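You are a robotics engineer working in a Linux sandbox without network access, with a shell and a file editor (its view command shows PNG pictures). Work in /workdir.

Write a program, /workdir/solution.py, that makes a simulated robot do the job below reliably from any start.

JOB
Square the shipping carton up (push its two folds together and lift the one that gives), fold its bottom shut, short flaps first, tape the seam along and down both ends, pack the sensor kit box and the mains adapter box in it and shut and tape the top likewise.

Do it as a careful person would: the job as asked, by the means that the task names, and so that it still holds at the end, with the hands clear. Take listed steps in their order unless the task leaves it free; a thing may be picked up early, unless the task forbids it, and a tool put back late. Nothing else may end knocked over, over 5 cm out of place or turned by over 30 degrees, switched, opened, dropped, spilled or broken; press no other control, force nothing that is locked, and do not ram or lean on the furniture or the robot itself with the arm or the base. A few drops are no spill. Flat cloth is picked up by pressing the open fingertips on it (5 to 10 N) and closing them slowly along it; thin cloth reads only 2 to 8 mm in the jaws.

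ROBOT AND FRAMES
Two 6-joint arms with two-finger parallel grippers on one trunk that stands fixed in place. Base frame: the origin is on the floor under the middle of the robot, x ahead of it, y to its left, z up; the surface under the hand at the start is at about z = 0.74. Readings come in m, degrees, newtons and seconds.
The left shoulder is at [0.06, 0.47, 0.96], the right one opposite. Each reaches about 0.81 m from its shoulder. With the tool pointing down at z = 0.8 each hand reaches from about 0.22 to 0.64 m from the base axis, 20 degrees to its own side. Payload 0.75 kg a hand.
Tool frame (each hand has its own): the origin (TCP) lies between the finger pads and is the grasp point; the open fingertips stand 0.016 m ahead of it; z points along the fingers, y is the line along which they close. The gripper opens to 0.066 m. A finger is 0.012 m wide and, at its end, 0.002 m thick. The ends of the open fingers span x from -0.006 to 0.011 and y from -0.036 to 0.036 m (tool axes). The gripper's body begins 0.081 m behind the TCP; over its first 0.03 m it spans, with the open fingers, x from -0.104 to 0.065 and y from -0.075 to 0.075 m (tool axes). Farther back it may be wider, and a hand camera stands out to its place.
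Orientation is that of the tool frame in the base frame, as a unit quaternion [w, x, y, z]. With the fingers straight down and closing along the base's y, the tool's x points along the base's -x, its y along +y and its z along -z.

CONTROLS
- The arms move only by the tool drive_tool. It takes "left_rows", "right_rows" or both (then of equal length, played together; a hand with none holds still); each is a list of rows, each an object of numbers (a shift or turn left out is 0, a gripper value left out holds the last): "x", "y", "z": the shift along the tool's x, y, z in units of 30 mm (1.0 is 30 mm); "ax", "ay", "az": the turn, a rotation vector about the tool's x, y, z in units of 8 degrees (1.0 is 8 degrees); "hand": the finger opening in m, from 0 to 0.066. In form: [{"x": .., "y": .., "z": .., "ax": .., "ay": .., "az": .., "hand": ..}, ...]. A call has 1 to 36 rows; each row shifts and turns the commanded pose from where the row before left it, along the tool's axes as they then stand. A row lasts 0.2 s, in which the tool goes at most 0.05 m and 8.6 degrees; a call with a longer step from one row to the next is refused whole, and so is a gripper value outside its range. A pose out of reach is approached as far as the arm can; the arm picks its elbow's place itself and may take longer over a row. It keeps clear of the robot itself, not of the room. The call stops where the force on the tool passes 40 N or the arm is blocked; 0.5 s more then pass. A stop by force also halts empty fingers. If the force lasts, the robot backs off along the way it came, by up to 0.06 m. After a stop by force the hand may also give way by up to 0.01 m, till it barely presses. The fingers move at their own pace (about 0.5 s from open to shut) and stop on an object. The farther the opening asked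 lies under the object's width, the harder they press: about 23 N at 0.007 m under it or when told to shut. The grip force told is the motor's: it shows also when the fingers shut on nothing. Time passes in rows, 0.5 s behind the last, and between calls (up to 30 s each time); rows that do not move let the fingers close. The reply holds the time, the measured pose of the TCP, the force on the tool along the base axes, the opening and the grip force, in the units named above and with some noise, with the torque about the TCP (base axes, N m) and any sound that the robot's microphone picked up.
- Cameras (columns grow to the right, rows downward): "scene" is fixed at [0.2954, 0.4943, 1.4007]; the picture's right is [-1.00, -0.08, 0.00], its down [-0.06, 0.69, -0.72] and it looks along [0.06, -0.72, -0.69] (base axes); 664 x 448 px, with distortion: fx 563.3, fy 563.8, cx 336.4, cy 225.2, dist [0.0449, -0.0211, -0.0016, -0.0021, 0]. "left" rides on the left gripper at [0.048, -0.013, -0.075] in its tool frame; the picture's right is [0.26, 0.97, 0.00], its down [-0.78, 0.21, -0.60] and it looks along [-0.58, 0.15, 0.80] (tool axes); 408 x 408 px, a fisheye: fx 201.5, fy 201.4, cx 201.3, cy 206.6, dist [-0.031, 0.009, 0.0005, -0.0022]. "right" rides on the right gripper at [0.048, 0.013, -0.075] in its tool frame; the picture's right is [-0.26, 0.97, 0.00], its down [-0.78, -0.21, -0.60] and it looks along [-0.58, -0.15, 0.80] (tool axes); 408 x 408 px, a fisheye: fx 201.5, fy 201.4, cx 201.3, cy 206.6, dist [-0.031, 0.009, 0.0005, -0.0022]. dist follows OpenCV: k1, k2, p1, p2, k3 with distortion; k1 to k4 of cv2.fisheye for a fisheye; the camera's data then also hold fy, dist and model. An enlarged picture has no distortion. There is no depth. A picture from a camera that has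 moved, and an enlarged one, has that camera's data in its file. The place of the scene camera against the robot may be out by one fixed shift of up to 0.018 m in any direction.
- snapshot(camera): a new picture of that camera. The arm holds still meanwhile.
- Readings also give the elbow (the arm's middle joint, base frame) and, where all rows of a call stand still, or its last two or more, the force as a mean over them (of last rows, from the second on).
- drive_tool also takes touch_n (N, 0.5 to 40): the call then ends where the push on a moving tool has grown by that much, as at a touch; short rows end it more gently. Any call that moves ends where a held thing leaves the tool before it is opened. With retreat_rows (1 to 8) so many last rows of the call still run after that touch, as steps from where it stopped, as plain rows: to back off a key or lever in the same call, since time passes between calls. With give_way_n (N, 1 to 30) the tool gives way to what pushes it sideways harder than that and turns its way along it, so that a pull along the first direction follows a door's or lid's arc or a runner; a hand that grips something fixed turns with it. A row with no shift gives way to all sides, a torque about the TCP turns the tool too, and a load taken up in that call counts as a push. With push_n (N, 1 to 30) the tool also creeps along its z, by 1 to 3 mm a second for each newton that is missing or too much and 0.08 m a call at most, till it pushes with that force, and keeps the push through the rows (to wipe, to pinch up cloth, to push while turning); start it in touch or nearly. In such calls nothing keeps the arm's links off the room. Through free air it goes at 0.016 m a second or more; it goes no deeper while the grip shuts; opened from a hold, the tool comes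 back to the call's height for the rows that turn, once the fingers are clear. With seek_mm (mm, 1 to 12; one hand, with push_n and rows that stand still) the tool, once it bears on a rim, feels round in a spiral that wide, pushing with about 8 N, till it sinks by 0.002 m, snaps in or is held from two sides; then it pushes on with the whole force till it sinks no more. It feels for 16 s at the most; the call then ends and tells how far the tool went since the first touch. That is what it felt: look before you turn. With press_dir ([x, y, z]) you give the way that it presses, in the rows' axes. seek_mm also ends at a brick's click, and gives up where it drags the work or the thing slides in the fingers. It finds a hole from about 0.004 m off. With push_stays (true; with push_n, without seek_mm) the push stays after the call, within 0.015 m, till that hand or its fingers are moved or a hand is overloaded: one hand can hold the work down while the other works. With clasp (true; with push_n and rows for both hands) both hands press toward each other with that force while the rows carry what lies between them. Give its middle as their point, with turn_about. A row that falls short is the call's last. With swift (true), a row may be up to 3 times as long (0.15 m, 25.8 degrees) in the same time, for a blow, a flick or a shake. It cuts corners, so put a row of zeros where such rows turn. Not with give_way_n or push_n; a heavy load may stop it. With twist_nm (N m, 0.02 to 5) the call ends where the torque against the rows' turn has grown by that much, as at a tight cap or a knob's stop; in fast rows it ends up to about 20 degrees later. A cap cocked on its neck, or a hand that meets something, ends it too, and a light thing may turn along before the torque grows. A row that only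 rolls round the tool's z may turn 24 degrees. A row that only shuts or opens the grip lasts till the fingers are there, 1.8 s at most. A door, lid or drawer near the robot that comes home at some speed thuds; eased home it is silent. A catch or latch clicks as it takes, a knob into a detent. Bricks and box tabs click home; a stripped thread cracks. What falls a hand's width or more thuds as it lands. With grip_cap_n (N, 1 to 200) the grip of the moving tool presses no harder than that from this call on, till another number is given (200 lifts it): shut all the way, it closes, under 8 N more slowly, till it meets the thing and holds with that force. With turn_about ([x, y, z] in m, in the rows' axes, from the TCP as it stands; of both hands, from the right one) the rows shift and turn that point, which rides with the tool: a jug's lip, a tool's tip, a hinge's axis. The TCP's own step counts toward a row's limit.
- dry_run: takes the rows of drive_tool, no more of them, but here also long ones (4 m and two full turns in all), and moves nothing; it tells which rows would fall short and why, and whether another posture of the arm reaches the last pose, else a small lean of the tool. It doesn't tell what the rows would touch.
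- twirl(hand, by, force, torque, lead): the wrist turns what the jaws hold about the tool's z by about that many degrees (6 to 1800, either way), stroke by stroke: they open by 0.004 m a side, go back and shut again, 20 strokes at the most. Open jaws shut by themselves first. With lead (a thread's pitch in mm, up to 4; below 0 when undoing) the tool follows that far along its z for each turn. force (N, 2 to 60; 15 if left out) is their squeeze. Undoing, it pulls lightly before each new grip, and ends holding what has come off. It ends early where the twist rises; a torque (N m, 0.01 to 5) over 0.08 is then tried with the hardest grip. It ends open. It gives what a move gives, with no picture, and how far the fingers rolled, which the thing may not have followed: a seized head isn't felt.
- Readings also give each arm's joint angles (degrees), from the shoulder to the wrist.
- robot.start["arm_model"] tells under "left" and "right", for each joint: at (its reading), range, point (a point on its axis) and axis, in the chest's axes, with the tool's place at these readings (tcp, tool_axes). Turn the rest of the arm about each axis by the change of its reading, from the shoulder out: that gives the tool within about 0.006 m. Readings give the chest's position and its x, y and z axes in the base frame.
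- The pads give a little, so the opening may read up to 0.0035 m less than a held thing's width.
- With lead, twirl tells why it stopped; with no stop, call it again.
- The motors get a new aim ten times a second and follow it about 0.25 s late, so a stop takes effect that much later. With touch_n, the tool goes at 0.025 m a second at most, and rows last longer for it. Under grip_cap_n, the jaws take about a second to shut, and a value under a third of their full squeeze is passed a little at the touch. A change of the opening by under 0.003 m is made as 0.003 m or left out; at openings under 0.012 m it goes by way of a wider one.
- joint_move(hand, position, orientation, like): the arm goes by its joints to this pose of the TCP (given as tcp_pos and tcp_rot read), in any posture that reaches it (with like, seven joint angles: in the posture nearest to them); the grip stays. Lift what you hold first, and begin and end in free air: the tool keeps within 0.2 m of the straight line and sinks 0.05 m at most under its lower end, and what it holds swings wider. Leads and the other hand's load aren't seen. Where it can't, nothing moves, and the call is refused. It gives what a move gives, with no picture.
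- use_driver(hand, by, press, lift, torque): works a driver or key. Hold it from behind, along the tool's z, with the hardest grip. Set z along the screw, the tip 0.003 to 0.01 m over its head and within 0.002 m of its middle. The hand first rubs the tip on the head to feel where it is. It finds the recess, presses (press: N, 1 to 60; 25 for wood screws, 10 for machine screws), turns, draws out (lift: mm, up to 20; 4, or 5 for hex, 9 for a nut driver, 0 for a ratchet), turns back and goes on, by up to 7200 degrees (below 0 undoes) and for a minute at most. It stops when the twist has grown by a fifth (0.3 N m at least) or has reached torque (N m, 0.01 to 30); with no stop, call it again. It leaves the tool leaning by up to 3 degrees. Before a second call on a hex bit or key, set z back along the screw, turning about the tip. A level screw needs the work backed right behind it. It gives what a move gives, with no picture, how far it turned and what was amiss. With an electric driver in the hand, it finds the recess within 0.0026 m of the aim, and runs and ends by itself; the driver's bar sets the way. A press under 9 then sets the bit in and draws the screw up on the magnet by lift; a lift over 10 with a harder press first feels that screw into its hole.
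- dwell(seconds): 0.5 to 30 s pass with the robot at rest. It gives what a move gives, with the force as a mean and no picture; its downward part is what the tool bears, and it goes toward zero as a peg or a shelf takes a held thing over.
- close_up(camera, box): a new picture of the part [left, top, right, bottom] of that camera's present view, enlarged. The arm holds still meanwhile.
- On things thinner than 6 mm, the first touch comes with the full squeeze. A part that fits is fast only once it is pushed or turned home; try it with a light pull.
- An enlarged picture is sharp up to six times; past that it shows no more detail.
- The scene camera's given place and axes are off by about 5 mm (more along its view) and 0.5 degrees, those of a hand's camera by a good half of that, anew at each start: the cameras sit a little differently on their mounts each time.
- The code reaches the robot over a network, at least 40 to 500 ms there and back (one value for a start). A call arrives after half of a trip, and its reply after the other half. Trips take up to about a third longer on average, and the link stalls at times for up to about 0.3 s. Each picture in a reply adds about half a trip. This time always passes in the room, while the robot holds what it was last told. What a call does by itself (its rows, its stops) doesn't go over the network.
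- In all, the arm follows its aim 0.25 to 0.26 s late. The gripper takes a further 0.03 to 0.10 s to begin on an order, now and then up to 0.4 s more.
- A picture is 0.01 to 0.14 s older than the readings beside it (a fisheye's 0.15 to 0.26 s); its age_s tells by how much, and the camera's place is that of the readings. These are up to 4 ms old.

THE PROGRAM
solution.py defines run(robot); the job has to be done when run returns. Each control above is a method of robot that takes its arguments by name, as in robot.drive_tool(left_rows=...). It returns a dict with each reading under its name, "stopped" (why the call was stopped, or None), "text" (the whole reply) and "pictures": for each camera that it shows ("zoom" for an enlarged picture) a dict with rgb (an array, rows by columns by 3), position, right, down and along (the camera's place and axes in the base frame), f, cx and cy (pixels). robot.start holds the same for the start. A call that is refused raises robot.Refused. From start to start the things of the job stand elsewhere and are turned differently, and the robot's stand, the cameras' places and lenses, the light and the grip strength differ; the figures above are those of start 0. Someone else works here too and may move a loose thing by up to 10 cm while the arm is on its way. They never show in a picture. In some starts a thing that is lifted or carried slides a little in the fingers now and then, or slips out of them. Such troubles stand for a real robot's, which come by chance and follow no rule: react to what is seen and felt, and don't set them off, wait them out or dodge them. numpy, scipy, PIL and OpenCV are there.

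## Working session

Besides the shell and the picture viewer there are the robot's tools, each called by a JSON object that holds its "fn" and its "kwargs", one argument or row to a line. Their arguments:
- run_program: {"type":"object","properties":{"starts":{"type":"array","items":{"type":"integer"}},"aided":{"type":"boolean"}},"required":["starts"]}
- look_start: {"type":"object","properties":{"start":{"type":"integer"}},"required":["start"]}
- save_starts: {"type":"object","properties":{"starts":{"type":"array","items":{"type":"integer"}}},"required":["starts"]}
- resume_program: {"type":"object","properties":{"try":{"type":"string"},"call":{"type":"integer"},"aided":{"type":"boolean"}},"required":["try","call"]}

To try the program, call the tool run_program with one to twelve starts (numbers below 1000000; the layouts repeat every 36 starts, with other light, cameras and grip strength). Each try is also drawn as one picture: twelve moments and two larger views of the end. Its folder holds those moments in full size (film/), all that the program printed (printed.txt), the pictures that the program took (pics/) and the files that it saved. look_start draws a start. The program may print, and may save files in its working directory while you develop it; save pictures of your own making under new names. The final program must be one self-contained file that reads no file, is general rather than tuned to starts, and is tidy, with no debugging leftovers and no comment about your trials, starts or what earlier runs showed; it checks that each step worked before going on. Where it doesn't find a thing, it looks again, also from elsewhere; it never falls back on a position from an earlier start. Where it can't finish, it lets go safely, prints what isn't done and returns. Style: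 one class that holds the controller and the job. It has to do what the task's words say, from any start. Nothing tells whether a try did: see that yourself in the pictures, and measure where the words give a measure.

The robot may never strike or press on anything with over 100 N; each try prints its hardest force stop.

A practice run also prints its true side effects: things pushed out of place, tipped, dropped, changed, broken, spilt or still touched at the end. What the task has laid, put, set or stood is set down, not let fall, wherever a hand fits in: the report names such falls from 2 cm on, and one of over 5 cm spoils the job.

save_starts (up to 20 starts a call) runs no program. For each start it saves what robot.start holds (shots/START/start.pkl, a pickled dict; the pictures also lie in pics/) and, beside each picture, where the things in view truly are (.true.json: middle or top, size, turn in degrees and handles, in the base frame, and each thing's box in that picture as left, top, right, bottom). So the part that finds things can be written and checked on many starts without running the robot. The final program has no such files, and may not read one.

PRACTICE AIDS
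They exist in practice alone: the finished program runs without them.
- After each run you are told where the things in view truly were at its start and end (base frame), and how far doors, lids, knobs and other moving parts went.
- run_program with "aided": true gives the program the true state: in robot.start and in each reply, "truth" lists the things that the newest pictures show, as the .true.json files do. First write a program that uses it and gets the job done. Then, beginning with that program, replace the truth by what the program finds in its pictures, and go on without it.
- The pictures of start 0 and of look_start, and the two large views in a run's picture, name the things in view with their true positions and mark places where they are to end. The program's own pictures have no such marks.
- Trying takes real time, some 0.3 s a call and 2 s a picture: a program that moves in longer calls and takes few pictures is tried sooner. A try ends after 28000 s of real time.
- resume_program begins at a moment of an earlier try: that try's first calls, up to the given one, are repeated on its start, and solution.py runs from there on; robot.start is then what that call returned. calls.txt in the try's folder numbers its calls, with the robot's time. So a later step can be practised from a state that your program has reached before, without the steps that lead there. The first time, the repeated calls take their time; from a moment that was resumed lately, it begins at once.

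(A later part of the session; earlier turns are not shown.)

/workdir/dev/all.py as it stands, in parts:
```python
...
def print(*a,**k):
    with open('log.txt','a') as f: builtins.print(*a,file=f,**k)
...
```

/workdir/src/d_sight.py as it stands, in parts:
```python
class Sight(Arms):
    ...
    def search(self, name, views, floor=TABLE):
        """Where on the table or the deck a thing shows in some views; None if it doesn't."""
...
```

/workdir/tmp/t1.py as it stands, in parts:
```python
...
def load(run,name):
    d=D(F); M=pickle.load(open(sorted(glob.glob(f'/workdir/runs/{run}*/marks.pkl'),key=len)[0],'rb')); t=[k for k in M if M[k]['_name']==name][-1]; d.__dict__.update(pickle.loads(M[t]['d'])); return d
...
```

```bash
cd /workdir && ls runs | tail -45 | tr '\n' ' '; echo; cat runs/103_start5/log.txt | cut -c1-210 | head -120
```

```text
077_start9 078_start9 079_start9 080_start9 081_start9 082_start9 083_start9 084_start9 085_start9 086_start9 087_start9 088_start9 089_start9 090_start9 091_start9 092_start9 093_start9 094_start0 094_start1 094_start12 094_start17 094_start24 094_start3 094_start30 094_start7 095_start12 096_start1 097_start1 098_start1 099_start1 100_start30 101_start1 102_start1 103_start0 103_start12 103_start14 103_start17 103_start2 103_start24 103_start3 103_start30 103_start5 103_start7 104_start14 105_start7 
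== MARK survey call 22 t=31.7 real=57
   recheck mains adapter box [  0.333    0.1592 144.9034] 0.89
   mains  err [3. 4.] 0.9
== MARK parkA call 38 t=66.7 real=95
   recheck sensor kit box [0.5387 0.1287 5.6768] 0.79
   recheck sensor kit box [0.5411 0.1306 5.674 ] 0.94
   sensor err [3. 8.] 0.7
== MARK parkK call 67 t=115.6 real=151
   recheck flat carton [  0.5188  -0.15   -74.7792] 0.62
   flat c err [12.  6.] 1.0 [ 0.5188 -0.15  ] -75
   recheck flat carton [  0.3955  -0.0668 -87.7184] 0.69
   flat c err [4. 8.] 0.4 [ 0.3955 -0.0668] -88
== MARK lined call 81 t=142.6 real=186
[116] lyi true 399 -59 91 15 0 0 0 0 | guess -5 22 1 | fit 1 4 0 -0 -2 1 -1 -2 [0.67]
== MARK popped call 116 t=196.9 real=259
[132] inv true 381 -6 91 2 0 0 0 0 | guess 9 6 -1 | fit 2 7 0 1 3 -1 1 -6 [0.64 0.29]
== MARK stood call 132 t=244.8 real=324
[150] inv true 384 -7 89 3 107 108 -1 -1 | guess -1 7 2 | fit 1 5 1 -0 -2 -3 5 -5 [0.66 0.61]
== MARK short call 150 t=272.9 real=361
[165] long down wall 87 l94 r95 f-1 b90 c=[ 0.368 -0.013  0.866] yaw=87 tilt=90       l dp=[-13.  -9.  -2.] F=[-4.  2.  1.] w=0.0655 r dp=[20. -5.  7.] F=[ 8. -1. 31.] w=0.0
  !![172] stopped in row 2 (left hand): the force on the tool passed its limit at 42 N (the readings are from after the stop); the commanded pose is now the measured one
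Could not fold its bottom shut: stopped in row 2 (left hand): the force on the tool passed its limit at 42 N.
   at call 172 307.8 ['shut_bottom', 'fold_long_flap', 'go', 'play']
[183] inv true 372 -22 84 2 94 94 15 53 | guess 13 20 6 | fit 8 4 0 0 13 8 1 35 [0.61 0.58]
[199] inv true 385 -6 91 2 94 94 15 53 | guess 5 6 -1 | fit 9 6 0 2 13 5 4 36 [0.65 0.65]
[214] long down wall 87 l94 r94 f15 b82 c=[ 0.392 -0.005  0.866] yaw=90 tilt=90       l dp=[ 2. -2. -3.] F=[-2.  3.  1.] w=0.0659 r dp=[ 24. -13.  12.] F=[3. 2. 6.] w=0.0
[224] long down wall 92 l94 r94 f34 b88 c=[ 0.414 -0.013  0.866] yaw=84 tilt=90       l dp=[ -9. -11.  30.] F=[-9.  6. 29.] w=0.0648 r dp=[ 35. -24.   8.] F=[ 6. -1.  6.] w=0.0
[229] inv true 422 -11 89 3 94 94 16 53 | guess -27 11 2 | fit 7 11 0 0 12 5 1 35 [12.    0.57]
Could not fold its bottom shut: the carton slid away under a flap.
   at call 229 400.0 ['shut_bottom', 'let_up']
[233] inv true 422 -11 89 3 94 94 16 53 | guess 7 11 0 | fit 7 5 0 0 5 -2 1 -30 [0.58 0.57 0.58]
[249] inv true 387 -7 92 2 94 94 16 53 | guess 3 7 -2 | fit 7 6 1 1 -5 -7 3 -30 [0.6  0.59]
[264] long down wall 87 l94 r94 f16 b86 c=[ 0.392 -0.007  0.866] yaw=92 tilt=90       l dp=[ 2. -3.  1.] F=[-1.  2.  1.] w=0.0659 r dp=[ 22. -13.  10.] F=[1. 0. 6.] w=0.0
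[273] long down wall 92 l94 r94 f6 b89 c=[ 0.424 -0.014  0.866] yaw=84 tilt=90       l dp=[-23. -13.  -6.] F=[-8.  2.  7.] w=0.0659 r dp=[ 31. -21.   8.] F=[ 5. -0.  6.] w=0.0
[278] inv true 432 -12 82 2 94 94 12 53 | guess -38 10 10 | fit 6 8 1 1 3 -10 1 -42 [12.    0.58]
Could not fold its bottom shut: the carton slid away under a flap.
   at call 278 481.1 ['shut_bottom', 'let_up']
[282] inv true 432 -12 82 2 94 94 12 53 | guess 6 8 1 | fit 7 3 0 1 -0 -2 1 -52 [0.58 0.57 0.56]
[298] inv true 384 -8 92 2 94 94 12 53 | guess 6 8 -2 | fit 11 7 1 0 -5 -6 4 -61 [0.61 0.33]
[313] long down wall 87 l94 r94 f12 b81 c=[ 0.388 -0.007  0.866] yaw=91 tilt=90       l dp=[-2. -3. -0.] F=[-1.  3.  2.] w=0.0659 r dp=[ 25. -13.  12.] F=[2. 2. 8.] w=0.0
[323] long down wall 92 l94 r94 f8 b84 c=[ 0.419 -0.011  0.865] yaw=85 tilt=90       l dp=[-26. -15.  -7.] F=[-9. -0.  7.] w=0.0659 r dp=[ 31. -18.  11.] F=[ 3. -2.  9.] w=0.0
[328] inv true 435 -22 75 2 94 94 12 53 | guess -40 21 17 | fit 8 1 0 0 -1 -3 28 -1 [12.    0.61]
Could not fold its bottom shut: the carton slid away under a flap.
   at call 328 560.9 ['shut_bottom', 'let_up']
[332] inv true 435 -22 75 2 94 94 12 53 | guess 8 1 0 | fit 8 1 -0 -0 -0 -2 1 -26 [0.57 0.55 0.56]
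[348] inv true 382 -9 91 3 94 94 12 53 | guess 8 9 -1 | fit 7 3 -0 0 -3 -3 3 -18 [0.61 0.29]
[364] long down wall 87 l94 r94 f12 b83 c=[ 0.386 -0.008  0.866] yaw=90 tilt=90       l dp=[-1. -2.  3.] F=[-2.  3.  1.] w=0.0659 r dp=[ 23. -15.  11.] F=[2. 2. 7.] w=0.0
[374] long down wall 92 l94 r94 f90 b88 c=[ 0.396 -0.013  0.866] yaw=85 tilt=90       l dp=[ 1. -2.  5.] F=[ 0. -3. 14.] w=0.0659 r dp=[ 26. -20.   8.] F=[ 1. -2.  7.] w=0.0
[379] inv true 394 -16 85 1 94 94 46 53 | guess -5 11 5 | fit 5 10 1 2 2 2 -1 0 [0.66 0.6 ]
== MARK shut1 call 379 t=642.4 real=985
   station [  0.39   -0.155 127.   ] 8
[395] inv true 386 -156 123 1 94 94 46 53 | guess 5 2 4 | fit 4 3 1 1 -2 -1 -1 -2 [0.63 0.33]
== MARK carried call 395 t=670.5 real=1046
   recheck tape gun [  0.439   -0.4605 -13.2637] 0.8
   tape g err [13.  1.] 0.7
   confirm [1. 2. 0.] 0.59
== MARK mid call 451 t=746.9 real=1233
  !![464] right hand out of reach, approached as far as the arm can: row 2 (row 2: the arm is stretched; short by 0.005 m and 2.0 degrees)
  !![468] right hand out of reach, approached as far as the arm can: row 1 (row 1: the arm is stretched; short by 0.006 m and 1.0 degrees)
== MARK laid call 471 t=766.8 real=1290
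  !![483] heard: snap
  !![497] right hand out of reach, approached as far as the arm can: row 4 (row 4: the arm can't take that pose from this posture; short by 0.018 m and 7.0 degrees)
[499] inv true 351 -153 139 2 94 94 53 53 | guess 39 -1 -15 | fit 7 1 -0 -2 -2 -1 37 37 [4.   0.62]
   tape [ 0.04  0.02  0.05  0.03  0.02 -0.02  0.03  0.03  0.02  0.01  0.03  0.03  0.39  0.01]
Could not tape its bottom: the tape doesn't lie right.
   at call 499 831.2 ['tape', 'require']
[503] inv true 351 -153 139 2 94 94 53 53 | guess 7 1 -0 | fit 7 3 1 -2 -2 -1 37 37 [0.62 0.62]
   station [  0.39   -0.155 127.   ] 8
[518] inv true 375 -161 128 3 94 94 53 53 | guess 15 6 -1 | fit 4 3 1 -3 -2 -1 37 37 [0.59 0.6 ]
[533] inv true 380 -160 127 3 94 94 53 53 | guess 10 5 -0 | fit 6 3 1 -3 -2 -1 37 37 [0.58 0.58]
== MARK carried call 533 t=886.6 real=1546
   recheck tape gun [  0.4479  -0.4642 -13.2075] 0.84
   tape g err [12.  1.] 0.8
   confirm [-3. -0.  0.] 0.51
== MARK mid call 582 t=961.0 real=1721
== MARK laid call 602 t=981.5 real=1789
  !![605] heard: snap
[624] inv true 384 -160 128 2 94 94 90 90 | guess 3 4 -0 | fit 10 -0 0 -2 -2 -1 -0 -0 [0.75 0.75]
   tape [0.47 0.5  0.51 0.51 0.52 0.55 0.54 0.58 0.55 0.57 0.5  0.44 0.56 0.55]
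== MARK taped1 call 624 t=1035.2 real=1904
[639] inv true 382 -7 91 90 94 93 90 90 | guess 8 7 -1 | fit -4 6 -0 -90 -2 -1 -0 -0 [150.     0.49]
[654] inv true 398 -6 91 90 94 93 90 90 | guess -8 6 -1 | fit 6 1 1 -90 -2 -1 -0 -0 [0.7 0.7]
[669] inv true 389 -6 91 90 94 93 90 90 | guess 1 6 -1 | fit 7 2 1 -90 -2 -1 -0 -0 [0.62 0.61]
[684] upr true 371 -4 87 -2 0 -0 1 -1 | guess 19 4 3 | fit -1 5 1 0 0 -1 3 -4 [0.63 0.62]
== MARK flipped call 684 t=1162.5 real=2164
[698] upr true 369 3 89 -2 0 -1 -29 -25 | guess 1 -2 -2 | fit 6 5 0 1 0 1 1 -2 [0.68 0.62]
   recheck mains adapter box [  0.0993   0.0796 119.5023] 0.91
   mains  err [3. 1.] 0.5
   confirm [3. 2. 0.] 0.69
   recheck mains adapter box [  0.377   -0.0513 181.6496] 0.58
[721] upr true 369 3 89 -2 0 -1 -29 -25 | guess 6 5 0 | fit 5 5 0 -0 0 1 1 -1 [0.69 0.69]
== MARK A call 721 t=1217.4 real=2265
   recheck sensor kit box [  0.0908  -0.0212 -59.6253] 0.92
   sensor err [5. 1.] 0.4
   confirm [ 1. -2. -0.] 0.71
   recheck sensor kit box [  0.3774  -0.0012 179.8381] 0.65
[751] upr true 370 -4 89 -3 0 -1 -29 -25 | guess 4 12 1 | fit 5 5 1 1 0 1 1 -1 [0.7 0.7]
== MARK K call 751 t=1258.3 real=2339
  !![762] stopped in row 13 (left hand): the force on the tool passed its limit at 57 N (the readings are from after the stop); the commanded pose is now the measured one
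Could not fold its top shut: stopped in row 13 (left hand): the force on the tool passed its limit at 57 N.
   at call 762 1276.5 ['shut_top', 'fold_short_flaps', 'fold', 'go', 'play']
[774] upr true 378 25 90 -3 44 5 -29 -24 | guess -2 -24 0 | fit 5 6 1 1 -45 0 1 -0 [8.   0.67]
[788] upr true 386 -4 88 -2 44 5 -29 -24 | guess 4 4 2 | fit 4 5 -0 1 -49 1 1 -0 [0.66 0.48]
  !![801] stopped in row 13 (left hand): the force on the tool passed its limit at 43 N (the readings are from after the stop); the commanded pose is now the measured one
Could not fold its top shut: stopped in row 13 (left hand): the force on the tool passed its limit at 43 N.
   at call 801 1340.7 ['shut_top', 'fold_short_flaps', 'fold', 'go', 'play']
[813] upr true 396 26 89 -2 45 5 -29 -24 | guess -6 -24 -0 | fit 6 6 0 1 -57 0 1 -1 [8.   0.66]
[828] upr true 386 -4 88 -2 45 5 -29 -24 | guess 4 4 2 | fit 4 5 1 1 -51 1 1 -0 [0.62 0.59]
  !![839] stopped in row 13 (left hand): the force on the tool passed its limit at 45 N (the readings are from after the stop); the commanded pose is now the measured one
Could not fold its top shut: stopped in row 13 (left hand): the force on the tool passed its limit at 45 N.
   at call 839 1407.3 ['shut_top', 'fold_short_flaps', 'fold', 'go', 'play']
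[851] upr true 396 28 87 -2 46 5 -29 -24 | guess -6 -27 2 | fit 6 6 0 1 -58 -0 1 -1 [8.   0.66]
[867] upr true 383 -5 88 -3 46 5 -29 -24 | guess 7 5 2 | fit 7 5 0 1 -70 1 0 -0 [0.65 0.42]
  !![877] stopped in row 13 (left hand): the force on the tool passed its limit at 54 N (the readings are from after the stop); the commanded pose is now the measured one
Could not fold its top shut: stopped in row 13 (left hand): the force on the tool passed its limit at 54 N.
   at call 877 1475.6 ['shut_top', 'fold_short_flaps', 'fold', 'go', 'play']
[889] upr true 394 24 89 -2 46 5 -29 -24 | guess -4 -24 -1 | fit 6 5 0 1 -73 0 1 -0 [8.   0.65]
[904] upr true 388 -3 87 -2 46 5 -29 -24 | guess 3 3 3 | fit 7 6 1 0 -70 2 -0 1 [0.62 0.6 ]
  !![917] stopped in row 13 (left hand): the force on the tool passed its limit at 55 N (the readings are from after the stop); the commanded pose is now the measured one
Could not fold its top shut: stopped in row 13 (left hand): the force on the tool passed its limit at 55 N.
```

```bash
cd /workdir && cat > tmp/ms.py <<'E'
import pickle,glob,re
out={}
for f in sorted(glob.glob('runs/*/marks.pkl')):
    try: M=pickle.load(open(f,'rb'))
    except Exception: continue
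    r=f.split('/')[1]
    if int(r[:3])>=88 and any(m['_name']=='survey' for m in M.values()):
        s=int(re.search(r'start(\d+)',r).group(1)); out.setdefault(s%36,[]).append(r)
for k in sorted(out): print(k,out[k])
E
python tmp/ms.py; grep -h -E "fold|short|pinched|long" runs/103_start14/log.txt | cut -c1-200 | head -40
```

```text
0 ['094_start0', '103_start0']
1 ['094_start1', '096_start1', '097_start1', '098_start1', '099_start1', '101_start1', '102_start1']
2 ['103_start2']
3 ['094_start3', '103_start3']
5 ['103_start5']
7 ['094_start7', '103_start7', '105_start7']
9 ['088_start9', '089_start9', '090_start9', '091_start9', '092_start9', '093_start9']
12 ['094_start12', '095_start12', '103_start12']
14 ['103_start14', '104_start14']
17 ['103_start17']
24 ['094_start24', '103_start24']
30 ['094_start30', '100_start30', '103_start30']
== MARK short call 151 t=270.0 real=396
[166] long down wall 88 l94 r94 f-1 b90 c=[0.362 0.    0.866] yaw=90 tilt=90       l dp=[-13.  -9.  -1.] F=[-4. -0. -0.] w=0.0658 r dp=[ 9. -2.  2.] F=[ 7. -1. 24.] w=0.0
Could not fold its bottom shut: stopped in row 2 (left hand): the force on the tool passed its limit at 40 N.
   at call 174 305.4 ['shut_bottom', 'fold_long_flap', 'go', 'play']
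[197] long down wall 87 l94 r94 f11 b90 c=[ 0.388 -0.012  0.866] yaw=88 tilt=90       l dp=[ 1. -1.  0.] F=[-2.  4.  1.] w=0.0658 r dp=[ 21. -12.   3.] F=[2. 2. 8.] w=0.0
[206] long down wall 92 l94 r94 f90 b90 c=[ 0.398 -0.022  0.866] yaw=83 tilt=90       l dp=[ 3. -0.  5.] F=[-0.  1. 14.] w=0.0658 r dp=[ 29. -21.   3.] F=[ 1. -3. 10.] w=0.0
```

```bash
cd /workdir && for r in runs/0{7,8,9}*_start9 runs/09[5-9]* runs/10[0-2]*; do if grep -q -E "MARK (near|shut2)|top shut" $r/log.txt 2>/dev/null; then echo "--- $r"; grep -E "long down|short down|pinched|fold |upr true|MARK (near|shut2)|Could not" $r/log.txt | cut -c1-190 | tail -22; fi; done | tail -90
```

```text
(no output)
```

```bash
cd /workdir && grep -l -E "MARK (near|shut2|taped2)|top shut|upr true" runs/*/log.txt runs/*/printed.txt 2>/dev/null | tr '\n' ' '; ls runs/093_start9 runs/070*; grep -c . runs/0[6-9]*/log.txt | tr '\n' ' '
```

```text
runs/100_start30/log.txt runs/102_start1/log.txt runs/103_start5/log.txt runs/080_start9/printed.txt runs/081_start9/printed.txt runs/082_start9/printed.txt runs/083_start9/printed.txt runs/087_start9/printed.txt runs/090_start9/printed.txt runs/094_start1/printed.txt runs/094_start30/printed.txt runs/070_start9:
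calls.txt
film
film.png
fit167_0.png
fit167_1.png
fit197_0.png
fit197_1.png
marks.pkl
pics
printed.txt
solution.py
views.pkl

runs/093_start9:
calls.txt
film
film.png
marks.pkl
pics
printed.txt
solution.py
views.pkl
runs/095_start12/log.txt:13 runs/096_start1/log.txt:2 runs/097_start1/log.txt:21 runs/098_start1/log.txt:33 runs/099_start1/log.txt:15 
```

```bash
cd /workdir && for f in runs/08[0-3]_start9/printed.txt runs/090_start9/printed.txt runs/094_start30/printed.txt runs/100_start30/log.txt; do echo "--- $f"; grep -E "long down|short down|pinched|fold |upr true|MARK (near|shut2|taped2)|Could not" $f | cut -c1-170 | tail -11; done
```

```text
--- runs/080_start9/printed.txt
[469] short down wall 87 l124 r102 f-34 b-32 c=[ 0.378 -0.001  0.792] yaw=85 tilt=90       l dp=[-1.  1. -0.] F=[ 1. -0.  6.] w=0.0659 r dp=[ 2. -1. -1.] F=[-1. -2.  6.] 
[472] pinched wall 87 l172 r102 f-34 b-32 c=[ 0.378 -0.002  0.792] yaw=85 tilt=90       l dp=[0. 1. 2.] F=[ 3. -4.  0.] w=0.0061 r dp=[-0.  1. -1.] F=[-1.  0.  5.] w=0.0
[495] long down wall 87 l95 r103 f-34 b91 c=[ 0.408 -0.011  0.792] yaw=73 tilt=90       l dp=[ 7. -3.  6.] F=[-2.  0. 11.] w=0.0 r dp=[ 1.  0. -4.] F=[ 0. -1.  3.] w=0.0
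[517] long down wall 87 l95 r90 f-34 b90 c=[ 0.408 -0.011  0.792] yaw=73 tilt=90       l dp=[ 8. -3.  6.] F=[-4.  1. 12.] w=0.0 r dp=[ 10. -11.  -5.] F=[1. 0. 4.] w=0.0
== MARK shut2 call 522 t=970.3 real=216
--- runs/081_start9/printed.txt
[464] short down wall 87 l119 r108 f-34 b-32 c=[ 0.378 -0.001  0.792] yaw=85 tilt=90       l dp=[-1. -4.  1.] F=[ 4. -7.  0.] w=0.0659 r dp=[1. 4. 7.] F=[-2. -3. 17.] w=0
[466] pinched wall 88 l172 r108 f-34 b-32 c=[ 0.38  -0.001  0.792] yaw=85 tilt=90       l dp=[1. 3. 1.] F=[ 2. -2.  0.] w=0.0063 r dp=[2. 4. 6.] F=[-2. -0. 17.] w=0.0
[492] long down wall 87 l97 r108 f-34 b91 c=[ 0.39  -0.001  0.792] yaw=81 tilt=90       l dp=[4. 3. 5.] F=[-14.  11.  23.] w=0.0 r dp=[4. 3. 6.] F=[ 1.  2. 14.] w=0.0
== MARK near call 498 t=943.2 real=88
[520] long down wall 87 l97 r90 f-34 b90 c=[0.39  0.004 0.792] yaw=79 tilt=90       l dp=[-0. -2.  6.] F=[-3.  4. 13.] w=0.0 r dp=[-2. -4. -4.] F=[ 1.  1. -1.] w=0.0657
[544] long down wall 87 l97 r90 f90 b90 c=[ 0.374 -0.008  0.792] yaw=68 tilt=90       l dp=[-14. -11.   6.] F=[-7.  2. 12.] w=0.0 r dp=[ 1. -5.  7.] F=[  1. -14.  33.] w=
== MARK shut2 call 549 t=1007.9 real=174
--- runs/082_start9/printed.txt
[484] long down wall 87 l95 r108 f-34 b91 c=[0.38  0.001 0.792] yaw=85 tilt=90       l dp=[-2. -2. -1.] F=[-2.  2.  8.] w=0.0 r dp=[5. 3. 7.] F=[ 0. -0. 17.] w=0.0
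== MARK near call 490 t=933.5 real=74
[510] long down wall 87 l95 r90 f-34 b90 c=[ 0.38  -0.002  0.792] yaw=82 tilt=90       l dp=[-0.  1. -0.] F=[-3.  3.  8.] w=0.0 r dp=[-1. -3. -3.] F=[ 3.  1. -0.] w=0.065
[530] long down wall 87 l95 r90 f85 b90 c=[ 0.38  -0.002  0.792] yaw=82 tilt=90       l dp=[-0.  1. -0.] F=[-2.  2.  9.] w=0.0 r dp=[12. -3.  8.] F=[6. 2. 7.] w=0.0
== MARK shut2 call 535 t=992.9 real=138
--- runs/083_start9/printed.txt
== MARK taped2 call 614 t=1141.3 real=189
--- runs/090_start9/printed.txt
[489] fold 0 wall 87 l93 r90 f-4 b90 c=[ 0.376 -0.008  0.792] yaw=86 tilt=90       l dp=[ 2. -3.  2.] F=[-1.  1. 12.] w=0.0659 r dp=[ 5. -3.  1.] F=[10.  5. -0.] w=0.0
[491] fold end wall 87 l93 r90 f80 b90 c=[ 0.372 -0.01   0.792] yaw=85 tilt=90       l dp=[ 2. -3.  2.] F=[ 1.  0. 10.] w=0.0659 r dp=[12. -3. 11.] F=[3. 1. 8.] w=0.0
[493] long down wall 87 l93 r90 f90 b90 c=[ 0.372 -0.01   0.792] yaw=85 tilt=90       l dp=[ 2. -3.  2.] F=[ 0. -0. 12.] w=0.0659 r dp=[10. -3.  3.] F=[6. 3. 9.] w=0.0
[498] upr true 372 -10 85 -2 93 89 53 48 | guess 0 3 1 | fit -2 0 -0 1 -1 6 -3 -1 [0.71 0.63]
== MARK shut2 call 498 t=1096.7 real=1031
[515] upr true 384 -161 124 -2 93 89 53 48 | guess 6 6 3 | fit -2 1 1 -0 -2 0 1 -1 [0.71 0.31]
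[573] upr true 384 -159 125 -2 93 90 90 90 | guess -2 -1 0 | fit -4 -0 1 0 -2 4 -2 -3 [0.57 0.53]
Could not tape its top: the tape doesn't lie right.
[577] upr true 384 -159 125 -2 93 90 90 90 | guess -4 -0 1 | fit -4 -0 1 0 -3 4 -0 -5 [0.58 0.58]
[636] upr true 386 -162 125 -2 93 90 90 90 | guess -6 2 0 | fit -3 0 0 0 -4 3 -2 -4 [0.58 0.58]
== MARK taped2 call 636 t=1457.7 real=1559
--- runs/094_start30/printed.txt
[536] upr true 392 -153 125 -3 94 89 53 48 | guess -2 -2 2 | fit -1 0 0 0 -8 -2 0 -1 [0.69 0.22]
Could not tape its top: stopped in row 6 (right hand): the held thing left the tool; the commanded pose is now the measured one.
[561] upr true 392 -153 125 -3 94 89 53 48 | guess -1 0 0 | fit -0 0 0 0 -15 -2 1 -1 [0.69 0.69]
Could not tape its top: stopped in row 6 (right hand): the held thing left the tool; the commanded pose is now the measured one.
[653] upr true 394 -156 126 -2 94 90 90 90 | guess -2 3 0 | fit -1 -1 0 0 -17 -0 -2 -5 [150.    0.5]
Could not tape its top: no hand can reach.
[657] upr true 394 -156 126 -2 94 90 90 90 | guess -1 -1 0 | fit -1 -1 -0 0 -16 4 -2 -19 [150.     0.52]
Could not tape its top: no hand can reach.
[661] upr true 394 -156 126 -2 94 90 90 90 | guess -1 -1 -0 | fit -1 -2 0 0 -14 7 -1 -19 [0.54 0.53]
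Could not tape its top: no hand can reach.
[665] upr true 394 -156 126 -2 94 90 90 90 | guess -1 -2 0 | fit -1 -1 -0 0 -13 5 -2 -19 [0.53 0.53]
--- runs/100_start30/log.txt
[369] upr true 376 -3 88 -3 0 0 -25 -30 | guess 1 6 -0 | fit 1 -1 -0 0 0 1 0 -0 [0.75 0.75]
```

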